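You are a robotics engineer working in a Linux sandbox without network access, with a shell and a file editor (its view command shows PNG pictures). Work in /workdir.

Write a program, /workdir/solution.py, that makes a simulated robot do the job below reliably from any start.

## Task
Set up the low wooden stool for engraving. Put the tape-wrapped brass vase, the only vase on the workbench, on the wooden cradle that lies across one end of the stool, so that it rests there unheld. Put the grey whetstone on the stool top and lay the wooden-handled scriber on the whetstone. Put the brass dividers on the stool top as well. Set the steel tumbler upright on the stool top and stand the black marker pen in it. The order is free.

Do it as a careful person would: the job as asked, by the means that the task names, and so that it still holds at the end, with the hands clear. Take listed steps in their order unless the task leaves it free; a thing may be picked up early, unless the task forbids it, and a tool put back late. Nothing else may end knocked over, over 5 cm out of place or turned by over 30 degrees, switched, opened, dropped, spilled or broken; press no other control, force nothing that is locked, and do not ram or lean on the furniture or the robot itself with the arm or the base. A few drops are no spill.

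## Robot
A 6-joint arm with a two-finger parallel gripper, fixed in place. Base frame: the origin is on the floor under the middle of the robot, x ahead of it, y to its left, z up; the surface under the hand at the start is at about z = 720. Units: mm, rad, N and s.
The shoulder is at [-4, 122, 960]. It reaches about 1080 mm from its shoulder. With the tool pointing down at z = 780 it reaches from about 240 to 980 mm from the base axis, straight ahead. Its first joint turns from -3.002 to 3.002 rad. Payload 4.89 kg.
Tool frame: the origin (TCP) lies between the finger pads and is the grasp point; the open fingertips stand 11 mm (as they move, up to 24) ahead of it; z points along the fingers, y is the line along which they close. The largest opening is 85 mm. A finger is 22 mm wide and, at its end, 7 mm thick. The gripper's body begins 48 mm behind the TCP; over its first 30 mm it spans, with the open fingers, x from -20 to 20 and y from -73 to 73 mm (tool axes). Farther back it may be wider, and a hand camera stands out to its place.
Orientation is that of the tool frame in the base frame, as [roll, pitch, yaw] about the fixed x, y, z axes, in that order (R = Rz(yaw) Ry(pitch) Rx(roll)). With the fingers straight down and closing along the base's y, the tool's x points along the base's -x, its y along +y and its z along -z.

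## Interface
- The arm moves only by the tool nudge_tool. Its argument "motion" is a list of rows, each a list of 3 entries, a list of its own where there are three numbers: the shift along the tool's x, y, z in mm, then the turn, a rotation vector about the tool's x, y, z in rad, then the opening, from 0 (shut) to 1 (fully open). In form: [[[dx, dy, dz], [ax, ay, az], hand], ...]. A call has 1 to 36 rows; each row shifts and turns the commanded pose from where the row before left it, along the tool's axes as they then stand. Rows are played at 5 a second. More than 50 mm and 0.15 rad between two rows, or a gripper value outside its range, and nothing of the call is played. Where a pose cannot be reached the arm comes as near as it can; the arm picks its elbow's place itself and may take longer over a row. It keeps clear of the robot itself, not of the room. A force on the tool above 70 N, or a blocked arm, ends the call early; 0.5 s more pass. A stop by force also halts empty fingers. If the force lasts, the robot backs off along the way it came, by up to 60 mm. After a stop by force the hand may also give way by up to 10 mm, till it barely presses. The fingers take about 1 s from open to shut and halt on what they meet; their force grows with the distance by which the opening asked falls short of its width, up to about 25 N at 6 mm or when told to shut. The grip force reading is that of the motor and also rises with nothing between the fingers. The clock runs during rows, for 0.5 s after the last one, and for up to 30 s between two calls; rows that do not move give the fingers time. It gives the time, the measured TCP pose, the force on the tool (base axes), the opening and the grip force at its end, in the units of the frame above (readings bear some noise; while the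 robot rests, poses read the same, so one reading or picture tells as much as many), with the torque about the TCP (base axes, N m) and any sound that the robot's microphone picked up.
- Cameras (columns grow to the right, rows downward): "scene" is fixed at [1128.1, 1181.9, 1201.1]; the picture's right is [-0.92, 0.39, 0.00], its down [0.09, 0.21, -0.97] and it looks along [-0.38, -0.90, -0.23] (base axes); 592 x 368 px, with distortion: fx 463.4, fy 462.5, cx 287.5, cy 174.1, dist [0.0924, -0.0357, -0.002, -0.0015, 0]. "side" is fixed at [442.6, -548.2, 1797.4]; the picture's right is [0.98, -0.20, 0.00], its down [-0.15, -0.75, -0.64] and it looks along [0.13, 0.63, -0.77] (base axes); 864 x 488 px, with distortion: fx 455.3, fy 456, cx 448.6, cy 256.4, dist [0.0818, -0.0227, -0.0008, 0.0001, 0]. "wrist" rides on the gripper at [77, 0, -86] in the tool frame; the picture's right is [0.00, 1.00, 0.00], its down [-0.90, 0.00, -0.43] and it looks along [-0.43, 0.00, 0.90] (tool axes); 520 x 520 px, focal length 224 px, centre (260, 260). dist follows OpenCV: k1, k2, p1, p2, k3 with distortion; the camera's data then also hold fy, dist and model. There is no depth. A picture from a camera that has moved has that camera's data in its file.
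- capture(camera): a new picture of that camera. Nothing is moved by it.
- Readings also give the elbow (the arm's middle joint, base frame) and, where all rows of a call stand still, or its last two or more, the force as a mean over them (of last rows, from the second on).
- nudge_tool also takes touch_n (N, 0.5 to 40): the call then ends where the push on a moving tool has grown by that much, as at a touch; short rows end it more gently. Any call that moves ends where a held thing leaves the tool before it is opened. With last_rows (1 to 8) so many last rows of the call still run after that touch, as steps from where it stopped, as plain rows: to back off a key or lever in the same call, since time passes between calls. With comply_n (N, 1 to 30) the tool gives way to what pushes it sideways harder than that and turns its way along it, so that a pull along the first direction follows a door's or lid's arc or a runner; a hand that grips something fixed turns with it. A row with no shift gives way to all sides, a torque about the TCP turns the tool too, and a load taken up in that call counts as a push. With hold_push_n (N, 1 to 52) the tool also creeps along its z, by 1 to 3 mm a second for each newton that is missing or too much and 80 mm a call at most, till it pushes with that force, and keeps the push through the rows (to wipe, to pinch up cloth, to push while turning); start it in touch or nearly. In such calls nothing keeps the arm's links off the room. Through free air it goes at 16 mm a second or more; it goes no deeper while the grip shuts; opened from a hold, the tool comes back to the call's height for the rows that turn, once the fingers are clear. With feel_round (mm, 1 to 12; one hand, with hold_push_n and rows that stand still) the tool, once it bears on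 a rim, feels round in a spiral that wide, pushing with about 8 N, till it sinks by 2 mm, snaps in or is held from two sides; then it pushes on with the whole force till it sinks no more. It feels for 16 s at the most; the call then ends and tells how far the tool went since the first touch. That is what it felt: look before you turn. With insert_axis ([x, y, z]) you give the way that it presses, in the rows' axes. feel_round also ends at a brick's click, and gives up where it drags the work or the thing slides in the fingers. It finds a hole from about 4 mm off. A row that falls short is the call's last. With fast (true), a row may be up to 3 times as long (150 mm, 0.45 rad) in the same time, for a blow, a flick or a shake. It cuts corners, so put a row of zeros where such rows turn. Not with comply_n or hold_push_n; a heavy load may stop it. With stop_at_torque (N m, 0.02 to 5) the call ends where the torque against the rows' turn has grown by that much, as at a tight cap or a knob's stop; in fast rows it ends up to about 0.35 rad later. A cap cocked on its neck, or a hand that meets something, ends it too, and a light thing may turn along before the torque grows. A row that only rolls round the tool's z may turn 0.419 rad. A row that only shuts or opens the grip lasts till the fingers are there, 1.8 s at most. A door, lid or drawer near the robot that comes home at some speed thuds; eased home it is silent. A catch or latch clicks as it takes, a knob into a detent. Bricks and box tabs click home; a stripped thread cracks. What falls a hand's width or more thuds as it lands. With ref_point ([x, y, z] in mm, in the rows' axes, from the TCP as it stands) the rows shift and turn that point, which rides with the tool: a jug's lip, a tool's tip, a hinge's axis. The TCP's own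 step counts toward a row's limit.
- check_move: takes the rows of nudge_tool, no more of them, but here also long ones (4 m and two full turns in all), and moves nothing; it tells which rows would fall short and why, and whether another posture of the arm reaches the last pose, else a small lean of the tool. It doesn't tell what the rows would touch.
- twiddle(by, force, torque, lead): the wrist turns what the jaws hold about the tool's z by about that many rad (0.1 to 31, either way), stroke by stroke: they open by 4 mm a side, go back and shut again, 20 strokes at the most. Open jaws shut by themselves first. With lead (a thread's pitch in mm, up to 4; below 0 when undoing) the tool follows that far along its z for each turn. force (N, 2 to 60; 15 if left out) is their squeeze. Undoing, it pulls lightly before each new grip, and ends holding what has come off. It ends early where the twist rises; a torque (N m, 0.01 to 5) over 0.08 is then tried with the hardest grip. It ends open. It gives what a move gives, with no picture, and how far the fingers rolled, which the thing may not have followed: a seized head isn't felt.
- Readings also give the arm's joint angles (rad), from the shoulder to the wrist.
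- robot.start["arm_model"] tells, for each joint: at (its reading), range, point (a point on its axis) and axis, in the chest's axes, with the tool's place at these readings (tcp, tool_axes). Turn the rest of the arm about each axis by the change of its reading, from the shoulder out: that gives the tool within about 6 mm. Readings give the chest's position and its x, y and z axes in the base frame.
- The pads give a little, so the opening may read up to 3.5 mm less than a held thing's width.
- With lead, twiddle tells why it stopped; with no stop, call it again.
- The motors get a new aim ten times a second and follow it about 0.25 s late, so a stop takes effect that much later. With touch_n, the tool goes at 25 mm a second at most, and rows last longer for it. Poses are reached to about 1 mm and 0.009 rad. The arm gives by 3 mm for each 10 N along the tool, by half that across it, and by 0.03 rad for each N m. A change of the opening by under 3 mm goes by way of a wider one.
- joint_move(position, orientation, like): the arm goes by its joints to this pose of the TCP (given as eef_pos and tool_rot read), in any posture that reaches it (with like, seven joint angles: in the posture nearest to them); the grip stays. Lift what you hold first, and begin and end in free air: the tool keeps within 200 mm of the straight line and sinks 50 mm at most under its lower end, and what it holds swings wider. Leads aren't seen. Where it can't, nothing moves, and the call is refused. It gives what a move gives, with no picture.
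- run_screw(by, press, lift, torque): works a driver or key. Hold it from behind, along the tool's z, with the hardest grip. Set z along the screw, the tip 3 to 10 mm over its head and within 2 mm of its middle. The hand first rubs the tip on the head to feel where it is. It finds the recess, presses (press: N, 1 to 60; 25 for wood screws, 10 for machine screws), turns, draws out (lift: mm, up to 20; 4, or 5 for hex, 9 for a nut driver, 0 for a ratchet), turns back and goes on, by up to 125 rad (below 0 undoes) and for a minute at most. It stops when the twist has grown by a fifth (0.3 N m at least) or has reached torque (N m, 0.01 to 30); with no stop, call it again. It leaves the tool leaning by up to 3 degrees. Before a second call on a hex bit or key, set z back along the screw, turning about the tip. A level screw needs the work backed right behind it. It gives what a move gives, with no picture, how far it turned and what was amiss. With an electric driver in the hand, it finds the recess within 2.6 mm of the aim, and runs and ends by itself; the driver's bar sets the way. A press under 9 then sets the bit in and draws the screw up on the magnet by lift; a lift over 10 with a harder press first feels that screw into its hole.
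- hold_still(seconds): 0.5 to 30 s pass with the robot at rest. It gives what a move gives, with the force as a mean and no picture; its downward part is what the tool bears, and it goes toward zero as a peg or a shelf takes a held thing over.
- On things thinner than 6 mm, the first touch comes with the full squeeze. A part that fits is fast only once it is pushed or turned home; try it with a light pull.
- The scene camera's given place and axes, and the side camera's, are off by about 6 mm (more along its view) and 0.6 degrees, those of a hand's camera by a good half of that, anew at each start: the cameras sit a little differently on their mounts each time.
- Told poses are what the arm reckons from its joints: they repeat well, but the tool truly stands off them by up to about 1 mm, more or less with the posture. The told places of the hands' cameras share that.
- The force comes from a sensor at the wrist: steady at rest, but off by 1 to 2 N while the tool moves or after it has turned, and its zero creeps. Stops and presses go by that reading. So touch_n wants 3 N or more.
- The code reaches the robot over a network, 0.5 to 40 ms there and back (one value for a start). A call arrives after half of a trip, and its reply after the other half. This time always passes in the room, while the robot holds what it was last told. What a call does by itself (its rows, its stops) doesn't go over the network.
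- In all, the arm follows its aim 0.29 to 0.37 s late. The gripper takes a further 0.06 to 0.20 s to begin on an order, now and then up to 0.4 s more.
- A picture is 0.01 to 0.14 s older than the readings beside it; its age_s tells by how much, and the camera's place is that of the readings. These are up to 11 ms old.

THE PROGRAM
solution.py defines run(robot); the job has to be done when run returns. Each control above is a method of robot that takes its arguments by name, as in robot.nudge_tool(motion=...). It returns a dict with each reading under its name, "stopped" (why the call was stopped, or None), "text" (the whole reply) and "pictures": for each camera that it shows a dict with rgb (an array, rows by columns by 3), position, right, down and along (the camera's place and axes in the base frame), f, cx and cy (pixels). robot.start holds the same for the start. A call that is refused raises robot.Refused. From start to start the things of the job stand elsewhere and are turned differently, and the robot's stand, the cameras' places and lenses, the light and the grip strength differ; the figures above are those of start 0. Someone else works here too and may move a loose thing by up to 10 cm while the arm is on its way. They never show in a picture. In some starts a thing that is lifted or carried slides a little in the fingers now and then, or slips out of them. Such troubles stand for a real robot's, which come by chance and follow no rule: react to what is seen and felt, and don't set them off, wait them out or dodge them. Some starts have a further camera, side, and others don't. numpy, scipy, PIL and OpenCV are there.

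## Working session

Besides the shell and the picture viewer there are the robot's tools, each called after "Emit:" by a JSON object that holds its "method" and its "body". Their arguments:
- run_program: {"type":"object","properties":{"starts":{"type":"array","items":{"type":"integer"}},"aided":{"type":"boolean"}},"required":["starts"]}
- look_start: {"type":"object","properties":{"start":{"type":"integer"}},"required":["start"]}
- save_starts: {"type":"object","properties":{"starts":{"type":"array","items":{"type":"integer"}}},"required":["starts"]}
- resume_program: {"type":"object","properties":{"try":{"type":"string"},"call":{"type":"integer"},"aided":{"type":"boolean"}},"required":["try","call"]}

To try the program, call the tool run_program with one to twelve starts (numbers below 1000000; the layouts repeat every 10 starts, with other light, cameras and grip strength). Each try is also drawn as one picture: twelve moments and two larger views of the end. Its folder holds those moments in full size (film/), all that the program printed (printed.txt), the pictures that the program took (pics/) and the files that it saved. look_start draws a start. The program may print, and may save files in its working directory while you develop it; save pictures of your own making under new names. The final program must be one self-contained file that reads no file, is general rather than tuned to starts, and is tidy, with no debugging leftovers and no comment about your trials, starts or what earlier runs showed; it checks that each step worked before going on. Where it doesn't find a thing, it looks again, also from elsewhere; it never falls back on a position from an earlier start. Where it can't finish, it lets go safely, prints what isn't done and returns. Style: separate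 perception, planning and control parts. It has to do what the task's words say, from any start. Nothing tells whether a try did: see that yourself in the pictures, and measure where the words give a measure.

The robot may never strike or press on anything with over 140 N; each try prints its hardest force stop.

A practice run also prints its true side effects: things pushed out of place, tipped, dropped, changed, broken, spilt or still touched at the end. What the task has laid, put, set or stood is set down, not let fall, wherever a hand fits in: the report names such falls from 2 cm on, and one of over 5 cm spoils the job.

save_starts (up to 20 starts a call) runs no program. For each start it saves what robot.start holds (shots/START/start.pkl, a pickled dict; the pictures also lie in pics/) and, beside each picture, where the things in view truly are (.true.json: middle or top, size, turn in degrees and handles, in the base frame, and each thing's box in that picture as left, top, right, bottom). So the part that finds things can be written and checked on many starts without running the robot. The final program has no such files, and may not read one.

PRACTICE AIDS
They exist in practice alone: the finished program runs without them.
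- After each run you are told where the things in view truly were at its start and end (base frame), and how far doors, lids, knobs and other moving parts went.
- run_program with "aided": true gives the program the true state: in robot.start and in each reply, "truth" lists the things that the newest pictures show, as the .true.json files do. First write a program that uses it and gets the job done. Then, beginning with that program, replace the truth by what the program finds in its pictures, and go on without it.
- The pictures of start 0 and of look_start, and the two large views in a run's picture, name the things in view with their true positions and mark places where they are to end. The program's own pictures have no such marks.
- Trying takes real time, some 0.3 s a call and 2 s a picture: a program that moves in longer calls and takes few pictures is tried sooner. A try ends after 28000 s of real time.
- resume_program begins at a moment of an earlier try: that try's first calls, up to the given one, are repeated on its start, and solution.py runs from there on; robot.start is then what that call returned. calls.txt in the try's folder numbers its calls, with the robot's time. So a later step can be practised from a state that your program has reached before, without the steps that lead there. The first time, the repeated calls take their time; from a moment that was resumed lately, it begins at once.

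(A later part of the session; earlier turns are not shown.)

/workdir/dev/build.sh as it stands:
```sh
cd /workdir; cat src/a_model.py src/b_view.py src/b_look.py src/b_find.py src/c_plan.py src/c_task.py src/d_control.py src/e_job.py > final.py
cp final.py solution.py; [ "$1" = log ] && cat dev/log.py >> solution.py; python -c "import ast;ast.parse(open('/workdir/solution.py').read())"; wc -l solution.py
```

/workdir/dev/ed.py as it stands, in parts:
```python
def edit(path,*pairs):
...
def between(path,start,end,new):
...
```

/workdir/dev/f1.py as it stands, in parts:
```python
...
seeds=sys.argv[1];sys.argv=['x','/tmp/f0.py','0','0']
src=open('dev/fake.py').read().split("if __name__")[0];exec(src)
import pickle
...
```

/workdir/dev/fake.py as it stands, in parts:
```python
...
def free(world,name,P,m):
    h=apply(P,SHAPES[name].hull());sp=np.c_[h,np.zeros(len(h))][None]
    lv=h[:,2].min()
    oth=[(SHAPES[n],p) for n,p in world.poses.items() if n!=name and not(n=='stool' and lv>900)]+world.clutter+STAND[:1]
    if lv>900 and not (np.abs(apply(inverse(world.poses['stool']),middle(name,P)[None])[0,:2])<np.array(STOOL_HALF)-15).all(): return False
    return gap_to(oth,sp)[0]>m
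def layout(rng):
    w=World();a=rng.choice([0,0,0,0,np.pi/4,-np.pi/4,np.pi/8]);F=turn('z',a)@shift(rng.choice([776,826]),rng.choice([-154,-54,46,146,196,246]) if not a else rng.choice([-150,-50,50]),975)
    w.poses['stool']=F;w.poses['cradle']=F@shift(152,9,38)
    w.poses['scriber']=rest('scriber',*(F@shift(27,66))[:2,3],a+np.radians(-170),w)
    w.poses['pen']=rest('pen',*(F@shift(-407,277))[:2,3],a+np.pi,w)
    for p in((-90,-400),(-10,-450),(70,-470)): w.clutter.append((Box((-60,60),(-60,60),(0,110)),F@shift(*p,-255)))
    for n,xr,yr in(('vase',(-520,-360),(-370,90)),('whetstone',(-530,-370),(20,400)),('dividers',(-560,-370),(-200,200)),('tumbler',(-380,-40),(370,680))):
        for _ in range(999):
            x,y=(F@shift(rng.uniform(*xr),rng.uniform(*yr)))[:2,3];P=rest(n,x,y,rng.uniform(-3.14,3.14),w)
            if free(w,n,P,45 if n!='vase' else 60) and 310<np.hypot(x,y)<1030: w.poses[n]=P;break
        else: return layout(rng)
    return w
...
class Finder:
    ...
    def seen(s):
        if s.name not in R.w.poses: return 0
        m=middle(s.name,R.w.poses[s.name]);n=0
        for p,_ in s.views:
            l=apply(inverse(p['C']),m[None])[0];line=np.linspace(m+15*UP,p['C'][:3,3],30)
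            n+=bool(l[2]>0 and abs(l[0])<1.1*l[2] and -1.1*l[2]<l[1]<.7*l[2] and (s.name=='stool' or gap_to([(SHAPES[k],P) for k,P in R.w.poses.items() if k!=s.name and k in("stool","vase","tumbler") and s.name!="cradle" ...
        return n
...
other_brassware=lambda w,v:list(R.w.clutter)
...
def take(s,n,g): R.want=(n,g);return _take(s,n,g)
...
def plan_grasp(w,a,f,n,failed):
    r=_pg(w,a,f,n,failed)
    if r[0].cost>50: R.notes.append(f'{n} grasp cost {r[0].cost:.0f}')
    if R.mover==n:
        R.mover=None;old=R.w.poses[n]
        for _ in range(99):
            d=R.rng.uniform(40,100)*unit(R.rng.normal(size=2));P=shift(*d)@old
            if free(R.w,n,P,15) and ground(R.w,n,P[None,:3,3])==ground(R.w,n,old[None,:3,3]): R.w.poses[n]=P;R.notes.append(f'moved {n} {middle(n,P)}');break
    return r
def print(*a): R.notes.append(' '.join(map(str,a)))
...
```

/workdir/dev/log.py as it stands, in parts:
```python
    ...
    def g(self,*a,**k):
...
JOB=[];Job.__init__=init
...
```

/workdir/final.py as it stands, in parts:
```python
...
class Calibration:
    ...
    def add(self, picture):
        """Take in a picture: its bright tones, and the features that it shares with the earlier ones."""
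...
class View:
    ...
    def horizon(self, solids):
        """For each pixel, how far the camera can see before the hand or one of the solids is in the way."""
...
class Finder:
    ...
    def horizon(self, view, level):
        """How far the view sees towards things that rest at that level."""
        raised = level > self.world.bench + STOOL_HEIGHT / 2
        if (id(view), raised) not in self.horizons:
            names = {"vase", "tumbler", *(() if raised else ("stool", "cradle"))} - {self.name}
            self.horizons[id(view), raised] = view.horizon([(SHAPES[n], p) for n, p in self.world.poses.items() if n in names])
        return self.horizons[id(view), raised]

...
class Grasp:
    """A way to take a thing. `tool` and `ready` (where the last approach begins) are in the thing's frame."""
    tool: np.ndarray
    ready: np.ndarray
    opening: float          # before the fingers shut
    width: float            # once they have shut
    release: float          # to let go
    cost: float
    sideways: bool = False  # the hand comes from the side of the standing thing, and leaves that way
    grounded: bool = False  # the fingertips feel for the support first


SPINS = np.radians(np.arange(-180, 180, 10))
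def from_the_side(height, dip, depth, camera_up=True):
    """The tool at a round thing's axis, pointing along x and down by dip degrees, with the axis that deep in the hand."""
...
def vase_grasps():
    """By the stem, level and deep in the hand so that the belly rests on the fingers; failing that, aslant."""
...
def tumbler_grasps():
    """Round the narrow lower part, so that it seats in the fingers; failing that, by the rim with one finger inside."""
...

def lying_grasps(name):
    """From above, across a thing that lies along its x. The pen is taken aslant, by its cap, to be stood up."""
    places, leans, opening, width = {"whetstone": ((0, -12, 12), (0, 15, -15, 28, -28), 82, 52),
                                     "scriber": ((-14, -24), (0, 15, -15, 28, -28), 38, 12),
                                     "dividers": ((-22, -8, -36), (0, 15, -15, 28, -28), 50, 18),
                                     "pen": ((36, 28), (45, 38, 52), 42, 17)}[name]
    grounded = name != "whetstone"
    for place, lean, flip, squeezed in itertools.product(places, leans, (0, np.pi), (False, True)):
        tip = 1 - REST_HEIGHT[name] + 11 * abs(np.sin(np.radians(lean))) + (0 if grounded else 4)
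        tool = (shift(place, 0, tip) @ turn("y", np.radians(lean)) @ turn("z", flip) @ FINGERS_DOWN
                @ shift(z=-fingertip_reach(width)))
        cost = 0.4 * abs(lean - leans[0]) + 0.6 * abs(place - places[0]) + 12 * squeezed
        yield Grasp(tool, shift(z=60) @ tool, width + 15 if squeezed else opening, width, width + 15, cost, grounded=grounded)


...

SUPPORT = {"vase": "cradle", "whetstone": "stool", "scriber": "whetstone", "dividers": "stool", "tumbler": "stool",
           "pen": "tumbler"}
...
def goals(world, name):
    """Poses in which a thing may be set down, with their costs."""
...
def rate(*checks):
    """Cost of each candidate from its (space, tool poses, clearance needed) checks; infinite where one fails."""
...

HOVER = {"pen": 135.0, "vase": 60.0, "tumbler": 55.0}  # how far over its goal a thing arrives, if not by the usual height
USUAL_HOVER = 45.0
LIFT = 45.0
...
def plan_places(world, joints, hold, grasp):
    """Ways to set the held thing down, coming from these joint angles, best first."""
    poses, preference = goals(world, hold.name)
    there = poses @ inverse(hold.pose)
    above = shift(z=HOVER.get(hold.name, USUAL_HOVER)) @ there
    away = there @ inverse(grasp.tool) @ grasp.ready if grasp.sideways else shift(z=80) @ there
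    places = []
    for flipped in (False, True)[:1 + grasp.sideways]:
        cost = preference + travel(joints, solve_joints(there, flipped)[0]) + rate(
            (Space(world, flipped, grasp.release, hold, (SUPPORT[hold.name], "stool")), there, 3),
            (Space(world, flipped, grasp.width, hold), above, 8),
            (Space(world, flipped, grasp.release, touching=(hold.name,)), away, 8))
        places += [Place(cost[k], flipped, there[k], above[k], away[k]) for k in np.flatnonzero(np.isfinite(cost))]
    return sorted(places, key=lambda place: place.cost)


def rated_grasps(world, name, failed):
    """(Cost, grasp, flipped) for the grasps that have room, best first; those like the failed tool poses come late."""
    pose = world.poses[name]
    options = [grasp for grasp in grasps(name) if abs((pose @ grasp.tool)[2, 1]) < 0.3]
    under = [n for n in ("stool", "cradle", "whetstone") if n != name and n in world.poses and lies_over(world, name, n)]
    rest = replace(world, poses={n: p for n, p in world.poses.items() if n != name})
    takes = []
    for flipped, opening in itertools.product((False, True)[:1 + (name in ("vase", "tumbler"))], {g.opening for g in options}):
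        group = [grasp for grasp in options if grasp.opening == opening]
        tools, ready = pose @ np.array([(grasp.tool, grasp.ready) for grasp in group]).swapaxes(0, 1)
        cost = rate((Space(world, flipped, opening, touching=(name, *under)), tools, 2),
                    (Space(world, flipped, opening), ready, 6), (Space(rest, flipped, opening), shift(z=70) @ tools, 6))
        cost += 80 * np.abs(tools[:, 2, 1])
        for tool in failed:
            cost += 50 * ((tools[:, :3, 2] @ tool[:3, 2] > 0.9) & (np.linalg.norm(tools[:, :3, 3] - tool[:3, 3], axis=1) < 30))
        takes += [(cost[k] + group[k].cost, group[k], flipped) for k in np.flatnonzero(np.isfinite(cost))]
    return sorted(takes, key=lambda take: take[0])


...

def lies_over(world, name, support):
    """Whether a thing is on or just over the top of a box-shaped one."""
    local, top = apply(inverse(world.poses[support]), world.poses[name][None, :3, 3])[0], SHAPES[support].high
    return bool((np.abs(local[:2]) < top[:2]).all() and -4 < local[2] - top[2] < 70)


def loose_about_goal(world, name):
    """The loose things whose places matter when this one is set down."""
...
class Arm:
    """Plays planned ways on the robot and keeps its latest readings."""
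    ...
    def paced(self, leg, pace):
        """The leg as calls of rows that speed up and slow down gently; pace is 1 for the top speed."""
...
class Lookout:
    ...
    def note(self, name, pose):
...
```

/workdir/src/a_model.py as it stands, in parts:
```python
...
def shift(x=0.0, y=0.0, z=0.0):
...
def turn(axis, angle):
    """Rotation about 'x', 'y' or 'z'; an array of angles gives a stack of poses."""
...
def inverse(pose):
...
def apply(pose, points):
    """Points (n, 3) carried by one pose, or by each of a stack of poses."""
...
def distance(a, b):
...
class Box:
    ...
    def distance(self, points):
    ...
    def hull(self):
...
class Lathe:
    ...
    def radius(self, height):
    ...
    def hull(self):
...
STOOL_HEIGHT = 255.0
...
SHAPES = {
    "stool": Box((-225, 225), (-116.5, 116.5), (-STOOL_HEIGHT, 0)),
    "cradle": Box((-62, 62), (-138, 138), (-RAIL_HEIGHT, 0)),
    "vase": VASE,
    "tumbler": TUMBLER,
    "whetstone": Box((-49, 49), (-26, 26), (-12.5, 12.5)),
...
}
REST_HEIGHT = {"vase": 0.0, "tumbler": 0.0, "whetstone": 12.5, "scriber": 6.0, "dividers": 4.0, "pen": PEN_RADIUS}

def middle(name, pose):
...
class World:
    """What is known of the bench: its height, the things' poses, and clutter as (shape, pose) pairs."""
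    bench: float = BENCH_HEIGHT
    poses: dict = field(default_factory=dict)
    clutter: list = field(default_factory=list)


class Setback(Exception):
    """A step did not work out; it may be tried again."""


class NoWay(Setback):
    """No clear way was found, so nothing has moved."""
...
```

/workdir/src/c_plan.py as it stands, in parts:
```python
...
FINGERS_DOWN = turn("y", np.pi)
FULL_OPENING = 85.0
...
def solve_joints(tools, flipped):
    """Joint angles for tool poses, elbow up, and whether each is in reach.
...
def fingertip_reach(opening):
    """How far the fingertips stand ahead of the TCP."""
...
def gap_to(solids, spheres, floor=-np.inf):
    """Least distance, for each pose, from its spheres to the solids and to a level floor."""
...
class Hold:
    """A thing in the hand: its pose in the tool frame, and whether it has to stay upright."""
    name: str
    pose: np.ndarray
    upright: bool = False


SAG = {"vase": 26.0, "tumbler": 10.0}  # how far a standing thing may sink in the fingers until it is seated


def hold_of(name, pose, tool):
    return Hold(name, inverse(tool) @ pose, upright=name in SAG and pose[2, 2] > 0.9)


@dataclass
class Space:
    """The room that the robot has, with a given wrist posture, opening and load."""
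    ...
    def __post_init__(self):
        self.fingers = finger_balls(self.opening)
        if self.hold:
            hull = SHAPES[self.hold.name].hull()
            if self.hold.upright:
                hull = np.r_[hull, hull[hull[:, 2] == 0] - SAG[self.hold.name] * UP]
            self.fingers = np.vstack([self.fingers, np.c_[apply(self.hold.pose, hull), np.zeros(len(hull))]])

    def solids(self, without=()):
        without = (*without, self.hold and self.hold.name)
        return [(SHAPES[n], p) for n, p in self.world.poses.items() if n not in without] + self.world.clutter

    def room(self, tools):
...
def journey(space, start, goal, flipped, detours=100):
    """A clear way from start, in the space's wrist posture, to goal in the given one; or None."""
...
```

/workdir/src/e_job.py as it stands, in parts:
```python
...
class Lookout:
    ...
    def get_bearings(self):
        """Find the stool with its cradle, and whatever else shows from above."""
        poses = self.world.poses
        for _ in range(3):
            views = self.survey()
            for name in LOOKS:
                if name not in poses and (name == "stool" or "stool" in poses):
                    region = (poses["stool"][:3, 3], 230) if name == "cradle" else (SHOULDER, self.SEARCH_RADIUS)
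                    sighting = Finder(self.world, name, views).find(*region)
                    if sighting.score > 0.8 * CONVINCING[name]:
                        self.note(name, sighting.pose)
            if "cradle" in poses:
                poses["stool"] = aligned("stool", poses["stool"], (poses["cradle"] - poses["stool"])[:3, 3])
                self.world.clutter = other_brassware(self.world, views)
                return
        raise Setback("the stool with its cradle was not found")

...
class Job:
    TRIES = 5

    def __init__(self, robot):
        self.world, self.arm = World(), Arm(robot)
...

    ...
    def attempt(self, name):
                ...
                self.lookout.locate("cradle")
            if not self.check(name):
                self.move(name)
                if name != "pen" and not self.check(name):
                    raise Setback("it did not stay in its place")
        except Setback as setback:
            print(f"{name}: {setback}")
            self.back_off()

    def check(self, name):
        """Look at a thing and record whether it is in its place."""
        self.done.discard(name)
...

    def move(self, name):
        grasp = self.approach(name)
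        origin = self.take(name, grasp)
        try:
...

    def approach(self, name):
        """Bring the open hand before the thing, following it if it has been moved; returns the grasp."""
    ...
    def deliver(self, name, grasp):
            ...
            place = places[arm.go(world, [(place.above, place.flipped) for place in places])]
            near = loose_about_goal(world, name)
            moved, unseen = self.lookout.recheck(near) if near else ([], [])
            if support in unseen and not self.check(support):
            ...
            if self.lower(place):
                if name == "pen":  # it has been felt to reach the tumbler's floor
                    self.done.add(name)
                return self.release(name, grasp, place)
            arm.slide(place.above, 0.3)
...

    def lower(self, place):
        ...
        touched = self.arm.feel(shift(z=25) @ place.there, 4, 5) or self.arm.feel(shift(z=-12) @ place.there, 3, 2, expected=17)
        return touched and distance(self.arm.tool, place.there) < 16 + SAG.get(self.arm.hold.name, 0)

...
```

View /tmp/m.png

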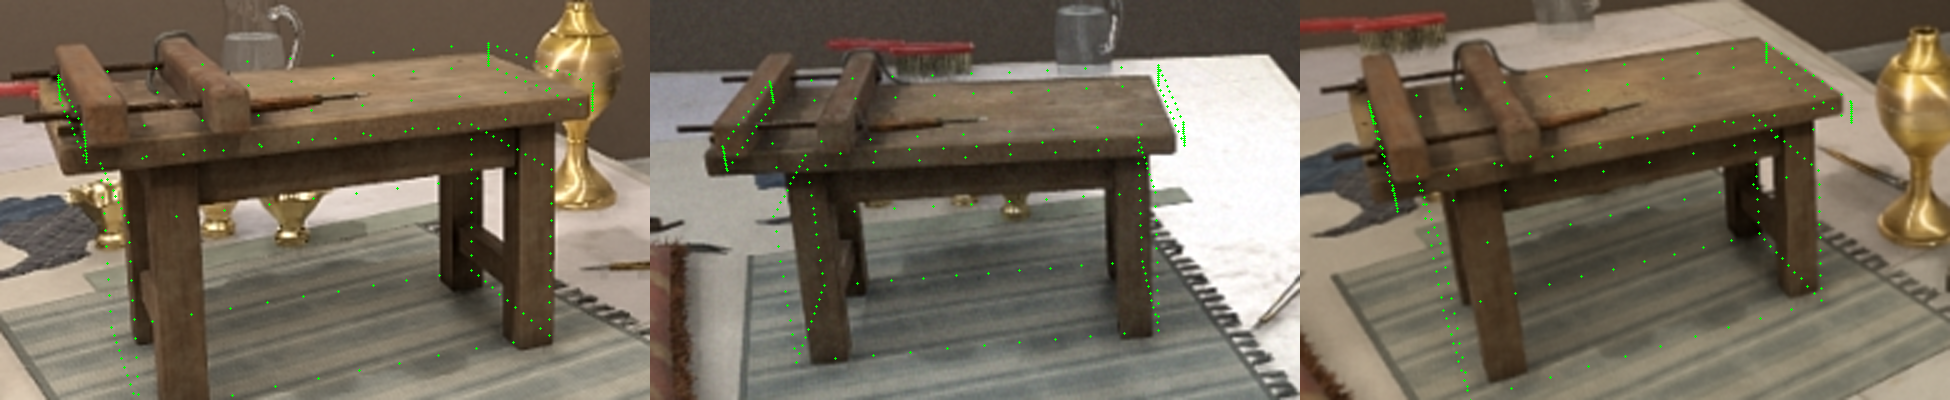

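```bash
cd /workdir && cat > dev/e3.py <<'EOF'
import sys;sys.path.insert(0,'dev')
from ed import *
edit('src/a_model.py',
("""REST_HEIGHT = {""","""STOOL_PARTS = [Box((-225, 225), (-116.5, 116.5), (-27, 0)), Box((-194, 194), (-100, 100), (-74, -27)),  # top, aprons, legs
               Box((-194, -148), (-100, 100), (-STOOL_HEIGHT, -74)), Box((148, 194), (-100, 100), (-STOOL_HEIGHT, -74))]
REST_HEIGHT = {"""),
('''    """What is known of the bench: its height, the things' poses, and clutter as (shape, pose) pairs."""
''','''    """What is known of the bench."""
'''),
("""    poses: dict = field(default_factory=dict)
    clutter: list = field(default_factory=list)
""",'''    poses: dict = field(default_factory=dict)
    clutter: list = field(default_factory=list)  # as (shape, pose) pairs
    spots: list = field(default_factory=list)    # places where the bench is bare, as things were found standing there

    def solids(self, names):
        """Those of these things that have been found, as (shape, pose) pairs."""
        return [(shape, pose) for name, pose in self.poses.items() if name in names
                for shape in (STOOL_PARTS if name == "stool" else [SHAPES[name]])]
'''))
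edit('src/c_plan.py',
("""        without = (*without, self.hold and self.hold.name)
        return [(SHAPES[n], p) for n, p in self.world.poses.items() if n not in without] + self.world.clutter
""","""        return self.world.solids(set(SHAPES) - {*without, self.hold and self.hold.name}) + self.world.clutter
"""),
("""            if self.hold.upright:
                hull""","""            if self.hold.name in SAG:
                hull"""),
("""SAG = {"vase": 26.0, "tumbler": 10.0}  # how far a standing thing may sink in the fingers until it is seated
""","""SAG = {"vase": 30.0, "tumbler": 50.0}  # how far a standing thing may sink in the fingers until it is seated
"""),
("""    upright: bool = False
""",'''    upright: bool = False

    def sag(self, width):
        """How far the thing can have sunk: until it is as wide as the fingers now stand apart."""
        if self.name not in SAG:
            return 0.0
        depths = np.arange(SAG[self.name])
        fits = 2 * SHAPES[self.name].radius(inverse(self.pose)[2, 3] + depths) < width + 4.5
        return float(np.cumprod(fits).sum())
'''))
edit('src/b_find.py',
("view.horizon([(SHAPES[n], p) for n, p in self.world.poses.items() if n in names])","view.horizon(self.world.solids(names))"))
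edit('src/c_task.py',
("""    grounded: bool = False  # the fingertips feel for the support first
""","""    grounded: bool = False  # the fingertips feel for the support first
    parking: tuple = None   # poses and their costs, if the thing is only to be put where it can be taken better
"""),
('"vase": 60.0, "tumbler": 55.0}','"vase": 60.0, "tumbler": 70.0}'),
("    poses, preference = goals(world, hold.name)\n","    poses, preference = grasp.parking or goals(world, hold.name)\n"),
("    above = shift(z=HOVER.get(hold.name, USUAL_HOVER)) @ there\n","    above = shift(z=USUAL_HOVER if grasp.parking else HOVER.get(hold.name, USUAL_HOVER)) @ there\n"))
between('src/c_task.py','def lying_grasps','SUPPORT = {','''def lying_grasps(name, places, leans):
    """From above, across a thing that lies along its x, at these places and leaning along it by these degrees."""
    opening, width = {"whetstone": (82, 52), "scriber": (38, 12), "dividers": (50, 18), "pen": (42, 17)}[name]
    grounded = name != "whetstone"
    for place, lean, flip, squeezed in itertools.product(places, leans, (0, np.pi), (False, True)):
        tip = 1 - REST_HEIGHT[name] + 11 * abs(np.sin(np.radians(lean))) + (0 if grounded else 4)
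        tool = (shift(place, 0, tip) @ turn("y", np.radians(lean)) @ turn("z", flip) @ FINGERS_DOWN
                @ shift(z=-fingertip_reach(width)))
        cost = 0.4 * abs(lean - leans[0]) + 0.6 * abs(place - places[0]) + 12 * squeezed
        ready = shift(60 * np.tan(np.radians(lean)) * (abs(lean - leans[0]) > 20), 0, 60) @ tool
        yield Grasp(tool, ready, width + 15 if squeezed else opening, width, width + 15, cost, grounded=grounded)


ANY_LEAN = (0, 15, -15, 28, -28, 42, -42)


def grasps(name):
    """The ways to take a thing to its goal. The pen is taken aslant, by its cap, to be stood up."""
    if name in ("vase", "tumbler"):
        return list(vase_grasps() if name == "vase" else tumbler_grasps())
    if name == "pen":
        return list(lying_grasps(name, (36, 28), (45, 38, 52)))
    places = {"whetstone": (0, -14, 14, -28, 28), "scriber": (-14, -26, -2, -40, -54), "dividers": (-22, -8, -40, -60, 12)}[name]
    return list(lying_grasps(name, places, ANY_LEAN))


def parking_grasps(name):
    """The ways to take a thing only to put it elsewhere on the bench."""
    if name == "pen":
        return list(lying_grasps(name, (0, 20, -20, 38, -38), ANY_LEAN))
    if name not in ("vase", "tumbler"):
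        return grasps(name)
    height, width, opening = (76, 30, 66) if name == "vase" else (50, 70, FULL_OPENING)
    hands = [(from_the_side(height, dip, 0, camera_up), abs(dip)) for dip in (0, 20, -20, 35, -35) for camera_up in (True, False)]
    return [Grasp(turn("z", spin) @ hand, turn("z", spin) @ hand @ shift(z=-85), opening, width, opening, cost, sideways=True)
            for (hand, cost), spin in itertools.product(hands, SPINS)]


''')
between('src/c_task.py','def rated_grasps','def lies_over','''def rated_grasps(world, name, options, failed=()):
    """(Cost, grasp, flipped) for the grasps that have room, best first; those like the failed tool poses come late."""
    pose = world.poses[name]
    options = [grasp for grasp in options if abs((pose @ grasp.tool)[2, 1]) < 0.45]
    under = [n for n in ("stool", "cradle", "whetstone") if n != name and n in world.poses and lies_over(world, name, n)]
    rest = replace(world, poses={n: p for n, p in world.poses.items() if n != name})
    takes = []
    for flipped, opening in itertools.product((False, True)[:1 + (name in ("vase", "tumbler"))], {g.opening for g in options}):
        group = [grasp for grasp in options if grasp.opening == opening]
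        tools, ready = pose @ np.array([(grasp.tool, grasp.ready) for grasp in group]).swapaxes(0, 1)
        cost = rate((Space(world, flipped, opening, touching=(name, *under)), tools, 2),
                    (Space(world, flipped, opening), ready, 6), (Space(rest, flipped, opening), shift(z=LIFT) @ tools, 4))
        cost += 80 * np.abs(tools[:, 2, 1])
        for tool in failed:
            cost += 50 * ((tools[:, :3, 2] @ tool[:3, 2] > 0.9) & (np.linalg.norm(tools[:, :3, 3] - tool[:3, 3], axis=1) < 30))
        takes += [(cost[k] + group[k].cost, group[k], flipped) for k in np.flatnonzero(np.isfinite(cost))]
    return sorted(takes, key=lambda take: take[0])


def parking_places(world, name):
    """Poses on bare spots of the bench, resting as now, from which a thing can be taken well; and their costs."""
    pose, options = world.poses[name], grasps(name)
    foot = (*middle(name, pose)[:2], apply(pose, SHAPES[name].hull())[:, 2].min())
    places = []
    for spot, spin in itertools.product(world.spots, SPINS[::4]):
        parked = shift(*spot, world.bench) @ turn("z", spin) @ shift(*np.negative(foot)) @ pose
        takes = rated_grasps(replace(world, poses={**world.poses, name: parked}), name, options)
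        places += [(parked, take[0] + 0.02 * distance(parked, pose)) for take in takes[:1]]
    if not places:
        raise NoWay(f"no place to park the {name}")
    return tuple(map(np.array, zip(*places)))


def feasible_grasp(world, start, start_flipped, name, takes):
    """The best of the takes that can be got to and let the thing be carried to a place, as (grasp, flipped); or None."""
    pose = world.poses[name]
    for detours, batch in itertools.product((0, 100), range(0, min(len(takes), 48), 8)):
        plans = []
        for cost, grasp, flipped in takes[batch:batch + 8]:
            hold = hold_of(name, pose, pose @ grasp.tool)
            places = plan_places(world, solve_joints(pose @ grasp.tool, flipped)[0], hold, grasp)
            plans += [(cost + place.cost, grasp, flipped, hold, place) for place in places[:1]]
        for _, grasp, flipped, hold, place in sorted(plans, key=lambda plan: plan[0])[:2 if detours else 8]:
            laden, empty = Space(world, flipped, grasp.width, hold), Space(world, start_flipped, grasp.opening)
            if (journey(laden, shift(z=LIFT) @ pose @ grasp.tool, place.above, place.flipped, detours) is not None
                    and journey(empty, start, pose @ grasp.ready, flipped) is not None):
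                return grasp, flipped
    return None


def plan_grasp(world, start, start_flipped, name, failed):
    """A grasp, and the wrist posture for it, that takes a thing to its goal or else to a better place on the bench."""
    plan = feasible_grasp(world, start, start_flipped, name, rated_grasps(world, name, grasps(name), failed))
    takes = [] if plan else rated_grasps(world, name, parking_grasps(name), failed)
    if takes:
        parking = parking_places(world, name)
        takes = [(cost, replace(grasp, parking=parking), flipped) for cost, grasp, flipped in takes]
        plan = feasible_grasp(world, start, start_flipped, name, takes)
    if not plan:
        raise NoWay(f"no way to take the {name}")
    return plan


''')
edit('src/e_job.py',
("""                self.world.clutter = other_brassware(self.world, views)
""","""                self.world.clutter = other_brassware(self.world, views)
                self.world.spots = [pose[:2, 3] for pose in poses.values() if pose[2, 3] < self.world.bench + 20]
"""),
("    TRIES = 5\n","    TRIES = 6\n"),
("""            if not self.check(name):
                self.move(name)
                if name != "pen" and not self.check(name):
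                    raise Setback("it did not stay in its place")
""","""            if not self.check(name):
                grasp = self.approach(name)
                self.move(name, grasp)
                if grasp.parking:
                    print(f"{name}: put down elsewhere, to be taken anew")
                elif name == "pen":  # it has been felt to reach the tumbler's floor
                    self.done.add(name)
                elif not self.check(name):
                    raise Setback("it did not stay in its place")
"""),
("""    def move(self, name):
        grasp = self.approach(name)
""","""    def move(self, name, grasp):
"""),
("            near = loose_about_goal(world, name)\n","            near = [] if grasp.parking else loose_about_goal(world, name)\n"),
("""                if name == "pen":  # it has been felt to reach the tumbler's floor
                    self.done.add(name)
                return""","                return"),
("< 16 + SAG.get(self.arm.hold.name, 0)","< 16 + self.arm.hold.sag(self.arm.width)"))
edit('dev/fake.py',
("""    oth=[(SHAPES[n],p) for n,p in world.poses.items() if n!=name and not(n=='stool' and lv>900)]+""","""    oth=world.solids([n for n in world.poses if n!=name and not(n=='stool' and lv>900)])+"""),
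("gap_to([(SHAPES[k],P) for k,P in R.w.poses.items() if k!=s.name and k in(\"stool\",\"vase\",\"tumbler\") and s.name!=\"cradle\"],","gap_to(R.w.solids([k for k in ('stool','vase','tumbler') if k!=s.name and s.name!='cradle']),"),
("a=rng.choice([0,0,0,0,np.pi/4,-np.pi/4,np.pi/8])","a=rng.choice([0,0,0,0,0,0,np.pi/4,-np.pi/4])"),
("if not a else rng.choice([-150,-50,50])","if not a else -np.sign(a)*rng.choice([154,54,204])"),
("    if r[0].cost>50:","    if r[0].cost>50 and not r[0].parking:"))
EOF
python dev/e3.py; bash dev/build.sh log;  cp final.py /tmp/f0.py; export OMP_NUM_THREADS=1 OPENBLAS_NUM_THREADS=1; (timeout 570 python dev/fake.py /tmp/f0.py 0 20 > /tmp/fa.txt & timeout 570 python dev/fake.py /tmp/f0.py 20 40 > /tmp/fb.txt; wait); cat /tmp/fa.txt /tmp/fb.txt | sed 's/[a-z]*: it slipped out of the fingers//' | grep "FAIL\|elsewhere\|cost\|FALL\|UNR" | cut -c1-300; cat /tmp/fa.txt /tmp/fb.txt | wc -l
```

```text
1736 solution.py
2 FAIL 138s t229 moved vase [635. -12. 856.] | slip tumbler k1 at [501. 555. 756.] h138 |  | tumbler: no way to take the tumbler | Not done: the tumbler is not on the stool; the pen is not in the tumbler
3 OK  64s t296 moved vase [507. 172. 856.] | slip tumbler k1 at [ 45. 480. 756.] h-47 |  | pen: put down elsewhere, to be taken anew
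5 OK  57s t292 slip vase k1 at [ 408. -415.  778.] h134 |  | moved tumbler [594. 301. 781.] | pen: put down elsewhere, to be taken anew
6 OK  28s t274 moved vase [341. -13. 856.] | slip pen k0 at [700. 359. 728.] h55 |  | pen: put down elsewhere, to be taken anew
8 OK  29s t263 moved dividers [ 427. -181.  724.] | pen: put down elsewhere, to be taken anew
9 OK  33s t307 slip tumbler k1 at [715. 481. 756.] h49 |  | tumbler: put down elsewhere, to be taken anew | moved pen [354. 506. 728.]
10 OK  78s t302 moved whetstone [ 98. 463. 732.] | slip tumbler k1 at [502. 656. 756.] h54 |  | tumbler: put down elsewhere, to be taken anew | pen: put down elsewhere, to be taken anew
22 OK  59s t291 slip tumbler k1 at [ 28. 752. 756.] h141 |  | moved pen [ 93. 365. 728.] | pen: put down elsewhere, to be taken anew
23 FAIL 37s t288 moved whetstone [509. 133. 732.] | slip scriber k0 at [700. 168. 726.] h-1 |  | scriber: no way to take the scriber | Not done: the scriber is not on the whetstone
25 FAIL 58s t214 moved whetstone [205. 629. 732.] | slip tumbler k2 at [544. 738. 781.] h51 |  | tumbler: no place to park the tumbler | Not done: the tumbler is not on the stool; the pen is not in the tumbler
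27 FAIL 63s t217 moved tumbler [470. 544. 781.] | slip tumbler k2 at [474. 592. 781.] h128 |  | tumbler: no place to park the tumbler | Not done: the tumbler is not on the stool; the pen is not in the tumbler
28 OK  104s t290 slip vase k0 at [ 520. -381.  856.] h166 |  | moved scriber [782. -65. 981.] | pen: put down elsewhere, to be taken anew
23
```

```bash
cd /workdir && cat /tmp/fa.txt /tmp/fb.txt | cut -c1-60 | head -30; grep -n "def plan_grasp" -A14 src/c_task.py | head -30
```

```text
0 OK  35s t262 slip tumbler k1 at [204. 756. 756.] h-40 | tu
1 OK  32s t244 moved scriber [832. 214. 981.]
2 FAIL 138s t229 moved vase [635. -12. 856.] | slip tumbler 
3 OK  64s t296 moved vase [507. 172. 856.] | slip tumbler k1
4 OK  28s t244 moved scriber [806. 344. 981.] | slip divider
5 OK  57s t292 slip vase k1 at [ 408. -415.  778.] h134 | va
6 OK  28s t274 moved vase [341. -13. 856.] | slip pen k0 at 
7 OK  28s t241 
8 OK  29s t263 moved dividers [ 427. -181.  724.] | pen: put
9 OK  33s t307 slip tumbler k1 at [715. 481. 756.] h49 | tum
10 OK  78s t302 moved whetstone [ 98. 463. 732.] | slip tumb
20 OK  40s t253 moved vase [ 302. -247.  856.] | slip divide
21 OK  29s t241 moved scriber [777.  37. 981.]
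22 OK  59s t291 slip tumbler k1 at [ 28. 752. 756.] h141 | t
23 FAIL 37s t288 moved whetstone [509. 133. 732.] | slip scr
24 OK  36s t245 moved whetstone [320. 617. 732.] | slip pen 
25 FAIL 58s t214 moved whetstone [205. 629. 732.] | slip tum
26 OK  54s t287 moved whetstone [150. 245. 732.] | slip tumb
27 FAIL 63s t217 moved tumbler [470. 544. 781.] | slip tumbl
28 OK  104s t290 slip vase k0 at [ 520. -381.  856.] h166 | 
29 OK  25s t258 slip dividers k0 at [ 466. -477.  979.] h167
30 OK  26s t257 slip pen k0 at [311. 539. 728.] h-74 | pen: 
31 OK  31s t260 moved dividers [419. 104. 724.] | slip tumbl
213:def plan_grasp(world, start, start_flipped, name, failed):
214-    """A grasp, and the wrist posture for it, that takes a thing to its goal or else to a better place on the bench."""
215-    plan = feasible_grasp(world, start, start_flipped, name, rated_grasps(world, name, grasps(name), failed))
216-    takes = [] if plan else rated_grasps(world, name, parking_grasps(name), failed)
217-    if takes:
218-        parking = parking_places(world, name)
219-        takes = [(cost, replace(grasp, parking=parking), flipped) for cost, grasp, flipped in takes]
220-        plan = feasible_grasp(world, start, start_flipped, name, takes)
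221-    if not plan:
222-        raise NoWay(f"no way to take the {name}")
223-    return plan
224-
225-
226-def lies_over(world, name, support):
227-    """Whether a thing is on or just over the top of a box-shaped one."""
```

```bash
cd /workdir && cat > dev/hook.py <<'EOF'


# ---------------- practice only: the hand lets each thing go once on its way, to exercise the recovery ----------------
_run2=run
def run(robot):
    rng=np.random.default_rng(int(robot.start['pictures']['wrist']['rgb'].sum()))
    plan={n:rng.uniform(lo,1.0) for n,lo in (('whetstone',.3),('scriber',.3),('dividers',.4),('tumbler',.55),('pen',.3))}
    left=[None]
    _glide=Arm.glide
    def glide(s,legs,pace):
        legs=list(legs)
        if s.hold and pace==0.6 and s.hold.name in plan:
            n=s.hold.name;total=sum(len(p) for leg in legs for p in s.paced(leg,pace));left[0]=max(3,int(plan.pop(n)*total))
        try: _glide(s,legs,pace)
        finally: left[0]=None
    Arm.glide=glide
    class Drop:
        def __getattr__(s,k): return getattr(robot,k)
        def nudge_tool(s,motion,**k):
            if left[0] is None: return robot.nudge_tool(motion=motion,**k)
            if left[0]>len(motion): left[0]-=len(motion);return robot.nudge_tool(motion=motion,**k)
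            motion=motion[:left[0]];left[0]=None;z=[0,0,0]
            for row in motion[-2:]: row[2]=min(1.0,(JOB[0].arm.width+25)/85)
            r=robot.nudge_tool(motion=motion,**k);note('    HOOK drop',r['eef_pos'])
            robot.nudge_tool(motion=[[z,z,motion[-1][2]]]*5)
            return robot.nudge_tool(motion=[[z,z,0.0]]*6)
    _run2(Drop())
EOF
sed -i 's/^cp final.py solution.py; \[ "$1" = log \] && cat dev\/log.py >> solution.py;/cp final.py solution.py; [ -n "$1" ] \&\& cat dev\/log.py >> solution.py; [ "$1" = hook ] \&\& cat dev\/hook.py >> solution.py;/' dev/build.sh; cat dev/build.sh; bash dev/build.sh hook
export OMP_NUM_THREADS=1 OPENBLAS_NUM_THREADS=1; nohup python dev/fake.py /tmp/f0.py 40 75 > /tmp/fa.txt 2>&1 &
nohup python dev/fake.py /tmp/f0.py 75 110 > /tmp/fb.txt 2>&1 &
```

```text
cd /workdir; cat src/a_model.py src/b_view.py src/b_look.py src/b_find.py src/c_plan.py src/c_task.py src/d_control.py src/e_job.py > final.py
cp final.py solution.py; [ -n "$1" ] && cat dev/log.py >> solution.py; [ "$1" = hook ] && cat dev/hook.py >> solution.py; python -c "import ast;ast.parse(open('/workdir/solution.py').read())"; wc -l solution.py
1763 solution.py
```

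Emit:
{"method": "run_program", "body": {"starts": [30,32,33,34,36,39], "aided": true}}

```text
start 30: the program ran to its end; ended at 504 s after 218 calls; force stops 0; side effects: tumbler tipped; picture: runs/021_start30/film.png
truly, at the start (base frame, mm): tape-wrapped brass vase middle [374.0, -169.0, 856.0], turned -136.0 degrees; wooden vase cradle middle [999.0, 158.0, 994.0], turned 90.0 degrees; whetstone middle [404.0, 274.0, 732.0], turned 59.0 degrees; stool top top [760.0, 146.0, 975.0], turned 90.0 degrees; engraving scriber middle [853.0, 212.0, 980.0], turned -170.0 degrees; brass dividers middle [401.0, 105.0, 724.0], turned -16.0 degrees; steel tumbler middle [772.0, 630.0, 781.0], turned -57.0 degrees; marker pen middle [419.0, 423.0, 728.0], turned -180.0 degrees
truly, at the end (base frame, mm): tape-wrapped brass vase middle [978.0, 156.0, 1149.0], turned 104.0 degrees; wooden vase cradle middle [999.0, 158.0, 994.0], turned 90.0 degrees; whetstone middle [693.0, 196.0, 987.0], turned 90.0 degrees; stool top top [760.0, 146.0, 975.0], turned 90.0 degrees; engraving scriber middle [691.0, 197.0, 1005.0], turned 179.0 degrees; brass dividers middle [746.0, 74.0, 978.0], turned 0.0 degrees; steel tumbler middle [839.0, 732.0, 757.0], turned -36.0 degrees; marker pen middle [419.0, 423.0, 728.0], turned -180.0 degrees; dividers leg middle [711.0, 78.0, 979.0], turned to 0.0 degrees (shut 0.0, open 70.0); grey cord middle [940.0, 59.0, 993.0]; low work stool middle [830.0, 146.0, 853.0], turned 90.0 degrees; sliding cradle bar middle [1027.0, 156.0, 994.0], slid to 0.1 (shut 0.0, open 35.0)
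truly, parts that move: dividers leg turns from 0 (shut) to 70 (open) degrees: 0 at the start, 0 to 0 on the way, 0 at the end; sliding cradle bar slides from 0 (shut) to 35 (open) mm: -0 at the start, -0 to 0.1 on the way, 0.1 at the end; tiny key turns from -40 (shut) to 40 (open) degrees: -0 at the start, -0 to -0 on the way, -0 at the end; cycle key turns from -40 (shut) to 40 (open) degrees: 0 at the start, 0 to 0 on the way, 0 at the end; long silver key turns from -40 (shut) to 40 (open) degrees: 0 at the start, 0 to 0 on the way, 0 at the end; cupboard key turns from -40 (shut) to 40 (open) degrees: -0 at the start, -0 to -0 on the way, -0 at the end
whetstone: it slipped out of the fingers
whetstone: it slipped out of the fingers
scriber: it slipped out of the fingers
dividers: it slipped out of the fingers
tumbler, on its way back: it slipped out of the fingers
tumbler: a move fell short
tumbler: no way to take the tumbler
tumbler: no way to take the tumbler
tumbler: no way to take the tumbler
tumbler: no way to take the tumbler
tumbler: no way to take the tumbler
Not done: the tumbler is not on the stool; the pen is not in the tumbler

start 32: the program ran to its end; ended at 1052 s after 458 calls; force stops 1, the hardest at 104 N; side effects: vase was dropped, not set down; dividers was dropped, not set down; whetstone was dropped, not set down; marker was dropped, not set down; tape-wrapped brass vase was let fall 17 cm into its place; picture: runs/021_start32/film.png
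truly, at the start (base frame, mm): tape-wrapped brass vase middle [377.0, 13.0, 856.0], turned 61.0 degrees; wooden vase cradle middle [807.0, 606.0, 994.0], turned 135.0 degrees; whetstone middle [110.0, 445.0, 732.0], turned 95.0 degrees; stool top top [646.0, 428.0, 975.0], turned 135.0 degrees; engraving scriber middle [666.0, 541.0, 980.0], turned -125.0 degrees; brass dividers middle [413.0, 232.0, 726.0], turned 100.0 degrees; steel tumbler middle [80.0, 709.0, 781.0], turned 118.0 degrees; marker pen middle [209.0, 383.0, 728.0], turned -135.0 degrees
truly, at the end (base frame, mm): tape-wrapped brass vase middle [979.0, 754.0, 826.0], turned -40.0 degrees; wooden vase cradle middle [808.0, 607.0, 994.0], turned 135.0 degrees; whetstone middle [559.0, 417.0, 987.0], turned 135.0 degrees; stool top top [646.0, 428.0, 975.0], turned 135.0 degrees; engraving scriber middle [559.0, 415.0, 1005.0], turned -134.0 degrees; brass dividers middle [682.0, 364.0, 979.0], turned 44.0 degrees; steel tumbler middle [670.0, 473.0, 1036.0], turned 31.0 degrees; marker pen middle [682.0, 474.0, 1025.0], turned 42.0 degrees; marker cap middle [693.0, 478.0, 1063.0], turned 42.0 degrees; dividers leg middle [660.0, 337.0, 979.0], turned to 0.0 degrees (shut 0.0, open 70.0); low work stool middle [696.0, 478.0, 853.0], turned 135.0 degrees; grey cord middle [837.0, 495.0, 993.0]; sliding cradle bar middle [827.0, 623.0, 994.0], slid to 3.2 (shut 0.0, open 35.0)
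truly, parts that move: dividers leg turns from 0 (shut) to 70 (open) degrees: 0 at the start, 0 to 0 on the way, 0 at the end; sliding cradle bar slides from 0 (shut) to 35 (open) mm: -0 at the start, -0 to 3.2 on the way, 3.2 at the end; neck end cradle nut turns from 0 (shut) to 10080 (open) degrees: 0 at the start, 0 to 0 on the way, 0 at the end; foot end cradle nut turns from 0 (shut) to 10080 (open) degrees: 0 at the start, 0 to 0 on the way, 0 at the end; kitchen scale tare button slides from 0 (shut) to 2 (open) mm: -0 at the start, -0 to -0 on the way, -0 at the end
vase: the vase was not found
vase: the vase was not found
vase: the vase was not found
vase: the vase was not found
vase: the vase was not found
vase: the vase was not found
whetstone: it slipped out of the fingers
whetstone: it slipped out of the fingers
scriber: it slipped out of the fingers
dividers: it slipped out of the fingers
tumbler, on its way back: a move was stopped: stopped in row 12: the force on the tool passed its limit at 104 N (the readings are from after the stop); the commanded pose is now the measured one
tumbler: a move fell short
pen: it slipped out of the fingers
Not done: the vase is not on the cradle

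start 33: the program ran to its end; ended at 873 s after 338 calls; force stops 2, the hardest at 88 N; side effects: tumbler tipped; jug was pushed out of place; tumbler was dropped, not set down; dividers was dropped, not set down; whetstone was dropped, not set down; brass dividers was let fall 21 cm into its place; picture: runs/021_start33/film.png
truly, at the start (base frame, mm): tape-wrapped brass vase middle [346.0, -24.0, 856.0], turned -97.0 degrees; wooden vase cradle middle [949.0, 208.0, 994.0], turned 90.0 degrees; whetstone middle [264.0, 512.0, 732.0], turned -140.0 degrees; stool top top [710.0, 196.0, 975.0], turned 90.0 degrees; engraving scriber middle [803.0, 262.0, 980.0], turned -170.0 degrees; brass dividers middle [237.0, 221.0, 724.0], turned -78.0 degrees; steel tumbler middle [664.0, 624.0, 781.0], turned -161.0 degrees; marker pen middle [369.0, 473.0, 728.0], turned -180.0 degrees
truly, at the end (base frame, mm): tape-wrapped brass vase middle [928.0, 204.0, 1149.0], turned 166.0 degrees; wooden vase cradle middle [949.0, 208.0, 994.0], turned 90.0 degrees; whetstone middle [640.0, 245.0, 987.0], turned -90.0 degrees; stool top top [710.0, 196.0, 975.0], turned 90.0 degrees; engraving scriber middle [632.0, 247.0, 1005.0], turned -180.0 degrees; brass dividers middle [661.0, 167.0, 979.0], turned -17.0 degrees; steel tumbler middle [693.0, 274.0, 760.0], turned 151.0 degrees; marker pen middle [369.0, 473.0, 728.0], turned -180.0 degrees; dividers leg middle [627.0, 173.0, 979.0], turned to -0.0 degrees (shut 0.0, open 70.0); grey cord middle [890.0, 109.0, 993.0]; low work stool middle [780.0, 196.0, 853.0], turned 90.0 degrees; sliding cradle bar middle [977.0, 206.0, 994.0], slid to 0.0 (shut 0.0, open 35.0)
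truly, parts that move: sliding cradle bar slides from 0 (shut) to 35 (open) mm: -0 at the start, -0 to -0 on the way, 0 at the end; dividers leg turns from 0 (shut) to 70 (open) degrees: 0 at the start, 0 to 0 on the way, -0 at the end; cycle key turns from -40 (shut) to 40 (open) degrees: 0 at the start, 0 to 0 on the way, 0 at the end; long silver key turns from -40 (shut) to 40 (open) degrees: 0 at the start, 0 to 0 on the way, 0 at the end; tiny key turns from -40 (shut) to 40 (open) degrees: -0 at the start, -0 to -0 on the way, -0 at the end
whetstone: it slipped out of the fingers
scriber: it slipped out of the fingers
dividers: it slipped out of the fingers
tumbler: it slipped out of the fingers
tumbler: the tumbler was not found
tumbler: no way to take the tumbler
tumbler: a move was stopped: stopped in row 7: the force on the tool passed its limit at 80 N (the readings are from after the stop); the commanded pose is now the measured one
tumbler: a move was stopped: stopped in row 5: the force on the tool passed its limit at 88 N (the readings are from after the stop); the commanded pose is now the measured one
tumbler: the tumbler was not found
Not done: the tumbler is not on the stool; the pen is not in the tumbler

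start 34: the program ran to its end; ended at 624 s after 262 calls; force stops 0; side effects: tumbler was dropped, not set down; whetstone was dropped, not set down; dividers was dropped, not set down; steel tumbler was let fall 8 cm into its place; picture: runs/021_start34/film.png
truly, at the start (base frame, mm): tape-wrapped brass vase middle [459.0, -156.0, 856.0], turned 114.0 degrees; wooden vase cradle middle [999.0, 208.0, 994.0], turned 90.0 degrees; whetstone middle [340.0, 458.0, 732.0], turned 103.0 degrees; stool top top [760.0, 196.0, 975.0], turned 90.0 degrees; engraving scriber middle [853.0, 262.0, 980.0], turned -170.0 degrees; brass dividers middle [366.0, 127.0, 724.0], turned -18.0 degrees; steel tumbler middle [705.0, 586.0, 781.0], turned -157.0 degrees; marker pen middle [419.0, 473.0, 728.0], turned -180.0 degrees
truly, at the end (base frame, mm): tape-wrapped brass vase middle [979.0, 204.0, 1149.0], turned -7.0 degrees; wooden vase cradle middle [999.0, 208.0, 994.0], turned 90.0 degrees; whetstone middle [690.0, 244.0, 987.0], turned 90.0 degrees; stool top top [760.0, 196.0, 975.0], turned 90.0 degrees; engraving scriber middle [688.0, 243.0, 1005.0], turned 179.0 degrees; brass dividers middle [742.0, 122.0, 978.0], turned 0.0 degrees; steel tumbler middle [833.0, 207.0, 1036.0], turned -179.0 degrees; marker pen middle [846.0, 207.0, 1025.0], turned 69.0 degrees; marker cap middle [856.0, 204.0, 1063.0], turned 69.0 degrees; dividers leg middle [707.0, 127.0, 979.0], turned to 0.0 degrees (shut 0.0, open 70.0); low work stool middle [830.0, 196.0, 853.0], turned 90.0 degrees; grey cord middle [940.0, 109.0, 993.0]; sliding cradle bar middle [1027.0, 206.0, 994.0], slid to 0.0 (shut 0.0, open 35.0)
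truly, parts that move: dividers leg turns from 0 (shut) to 70 (open) degrees: 0 at the start, 0 to 0 on the way, 0 at the end; sliding cradle bar slides from 0 (shut) to 35 (open) mm: -0 at the start, -0 to -0 on the way, 0 at the end
whetstone: it slipped out of the fingers
whetstone: it slipped out of the fingers
scriber: it slipped out of the fingers
dividers: it slipped out of the fingers
tumbler: it slipped out of the fingers
pen: it slipped out of the fingers
The stool is set up.

start 36: the program ran to its end; ended at 1210 s after 483 calls; force stops 0; side effects: whetstone was dropped, not set down; dividers was dropped, not set down; picture: runs/021_start36/film.png
truly, at the start (base frame, mm): tape-wrapped brass vase middle [438.0, -137.0, 856.0], turned 174.0 degrees; wooden vase cradle middle [999.0, -143.0, 994.0], turned 90.0 degrees; whetstone middle [442.0, -5.0, 732.0], turned -41.0 degrees; stool top top [760.0, -154.0, 975.0], turned 90.0 degrees; engraving scriber middle [853.0, -88.0, 980.0], turned -170.0 degrees; brass dividers middle [416.0, -349.0, 724.0], turned -76.0 degrees; steel tumbler middle [674.0, 450.0, 781.0], turned 94.0 degrees; marker pen middle [419.0, 123.0, 728.0], turned -180.0 degrees
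truly, at the end (base frame, mm): tape-wrapped brass vase middle [979.0, -144.0, 1149.0], turned 63.0 degrees; wooden vase cradle middle [999.0, -143.0, 994.0], turned 90.0 degrees; whetstone middle [693.0, -103.0, 987.0], turned -90.0 degrees; stool top top [760.0, -154.0, 975.0], turned 90.0 degrees; engraving scriber middle [688.0, -103.0, 1005.0], turned -179.0 degrees; brass dividers middle [747.0, -226.0, 979.0], turned 0.0 degrees; steel tumbler middle [830.0, -140.0, 1036.0], turned 122.0 degrees; marker pen middle [849.0, -143.0, 1026.0], turned -43.0 degrees; marker cap middle [855.0, -140.0, 1065.0], turned -43.0 degrees; dividers leg middle [713.0, -230.0, 979.0], turned to 0.0 degrees (shut 0.0, open 70.0); low work stool middle [830.0, -154.0, 853.0], turned 90.0 degrees; grey cord middle [940.0, -242.0, 993.0]; sliding cradle bar middle [1028.0, -145.0, 994.0], slid to 0.0 (shut 0.0, open 35.0); neck end cradle nut middle [1048.0, -54.0, 994.0], turned to 0.0 degrees (shut 0.0, open 10080.0); foot end cradle nut middle [1047.0, -237.0, 994.0], turned to -0.0 degrees (shut 0.0, open 10080.0)
truly, parts that move: dividers leg turns from 0 (shut) to 70 (open) degrees: 0 at the start, 0 to 0.4 on the way, 0 at the end; sliding cradle bar slides from 0 (shut) to 35 (open) mm: -0 at the start, -0 to -0 on the way, 0 at the end; neck end cradle nut turns from 0 (shut) to 10080 (open) degrees: 0 at the start, 0 to 0 on the way, 0 at the end; foot end cradle nut turns from 0 (shut) to 10080 (open) degrees: 0 at the start, 0 to 0 on the way, -0 at the end; kitchen scale tare button slides from 0 (shut) to 2 (open) mm: -0 at the start, -0 to -0 on the way, -0 at the end; tiny key turns from -40 (shut) to 40 (open) degrees: -0 at the start, -0 to -0 on the way, -0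 at the end; cycle key turns from -40 (shut) to 40 (open) degrees: 0 at the start, 0 to 0 on the way, 0 at the end; long silver key turns from -40 (shut) to 40 (open) degrees: 0 at the start, 0 to 0 on the way, 0 at the end
whetstone: it slipped out of the fingers
scriber: the fingers did not close on it properly
scriber: it slipped out of the fingers
dividers: it slipped out of the fingers
tumbler: it slipped out of the fingers
tumbler, on its way back: it slipped out of the fingers
tumbler: a move fell short
tumbler: put down elsewhere, to be taken anew
pen: it slipped out of the fingers
pen: the pen was not found
pen: the pen was not found
pen: the pen was not found
pen: the pen was not found
pen: the pen was not found
Not done: the pen is not in the tumbler

start 39: the program ran to its end; ended at 654 s after 248 calls; force stops 0; side effects: dividers was dropped, not set down; marker was dropped, not set down; whetstone was dropped, not set down; tumbler was dropped, not set down; steel tumbler was let fall 6 cm into its place; picture: runs/021_start39/film.png
truly, at the start (base frame, mm): tape-wrapped brass vase middle [344.0, -118.0, 856.0], turned 64.0 degrees; wooden vase cradle middle [949.0, 208.0, 994.0], turned 90.0 degrees; whetstone middle [269.0, 232.0, 732.0], turned 97.0 degrees; stool top top [710.0, 196.0, 975.0], turned 90.0 degrees; engraving scriber middle [803.0, 262.0, 980.0], turned -170.0 degrees; brass dividers middle [233.0, 391.0, 724.0], turned -67.0 degrees; steel tumbler middle [437.0, 792.0, 781.0], turned -123.0 degrees; marker pen middle [369.0, 473.0, 728.0], turned -180.0 degrees
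truly, at the end (base frame, mm): tape-wrapped brass vase middle [929.0, 206.0, 1149.0], turned -35.0 degrees; wooden vase cradle middle [949.0, 208.0, 994.0], turned 90.0 degrees; whetstone middle [641.0, 245.0, 987.0], turned 90.0 degrees; stool top top [710.0, 196.0, 975.0], turned 90.0 degrees; engraving scriber middle [638.0, 246.0, 1005.0], turned -180.0 degrees; brass dividers middle [696.0, 122.0, 979.0], turned 178.0 degrees; steel tumbler middle [753.0, 202.0, 1036.0], turned 173.0 degrees; marker pen middle [767.0, 201.0, 1025.0], turned 159.0 degrees; marker cap middle [777.0, 201.0, 1063.0], turned 159.0 degrees; dividers leg middle [731.0, 126.0, 979.0], turned to 0.0 degrees (shut 0.0, open 70.0); grey cord middle [890.0, 109.0, 993.0]; low work stool middle [780.0, 196.0, 853.0], turned 90.0 degrees; sliding cradle bar middle [977.0, 206.0, 994.0], slid to 0.0 (shut 0.0, open 35.0); foot end cradle nut middle [997.0, 113.0, 994.0], turned to -0.0 degrees (shut 0.0, open 10080.0); neck end cradle washer middle [993.0, 296.0, 994.0], slid to 0.0 (shut 0.0, open 35.0); neck end cradle nut middle [997.0, 296.0, 994.0], turned to 0.0 degrees (shut 0.0, open 10080.0)
truly, parts that move: dividers leg turns from 0 (shut) to 70 (open) degrees: 0 at the start, 0 to 0 on the way, 0 at the end; foot end cradle nut turns from 0 (shut) to 10080 (open) degrees: 0 at the start, 0 to 0 on the way, -0 at the end; sliding cradle bar slides from 0 (shut) to 35 (open) mm: -0 at the start, -0 to -0 on the way, 0 at the end; neck end cradle washer slides from 0 (shut) to 35 (open) mm: 0 at the start, 0 to 0 on the way, 0 at the end; neck end cradle nut turns from 0 (shut) to 10080 (open) degrees: 0 at the start, 0 to 0 on the way, 0 at the end
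whetstone: it slipped out of the fingers
scriber: it slipped out of the fingers
dividers: it slipped out of the fingers
tumbler: it slipped out of the fingers
pen: it slipped out of the fingers
pen: put down elsewhere, to be taken anew
The stool is set up.
```

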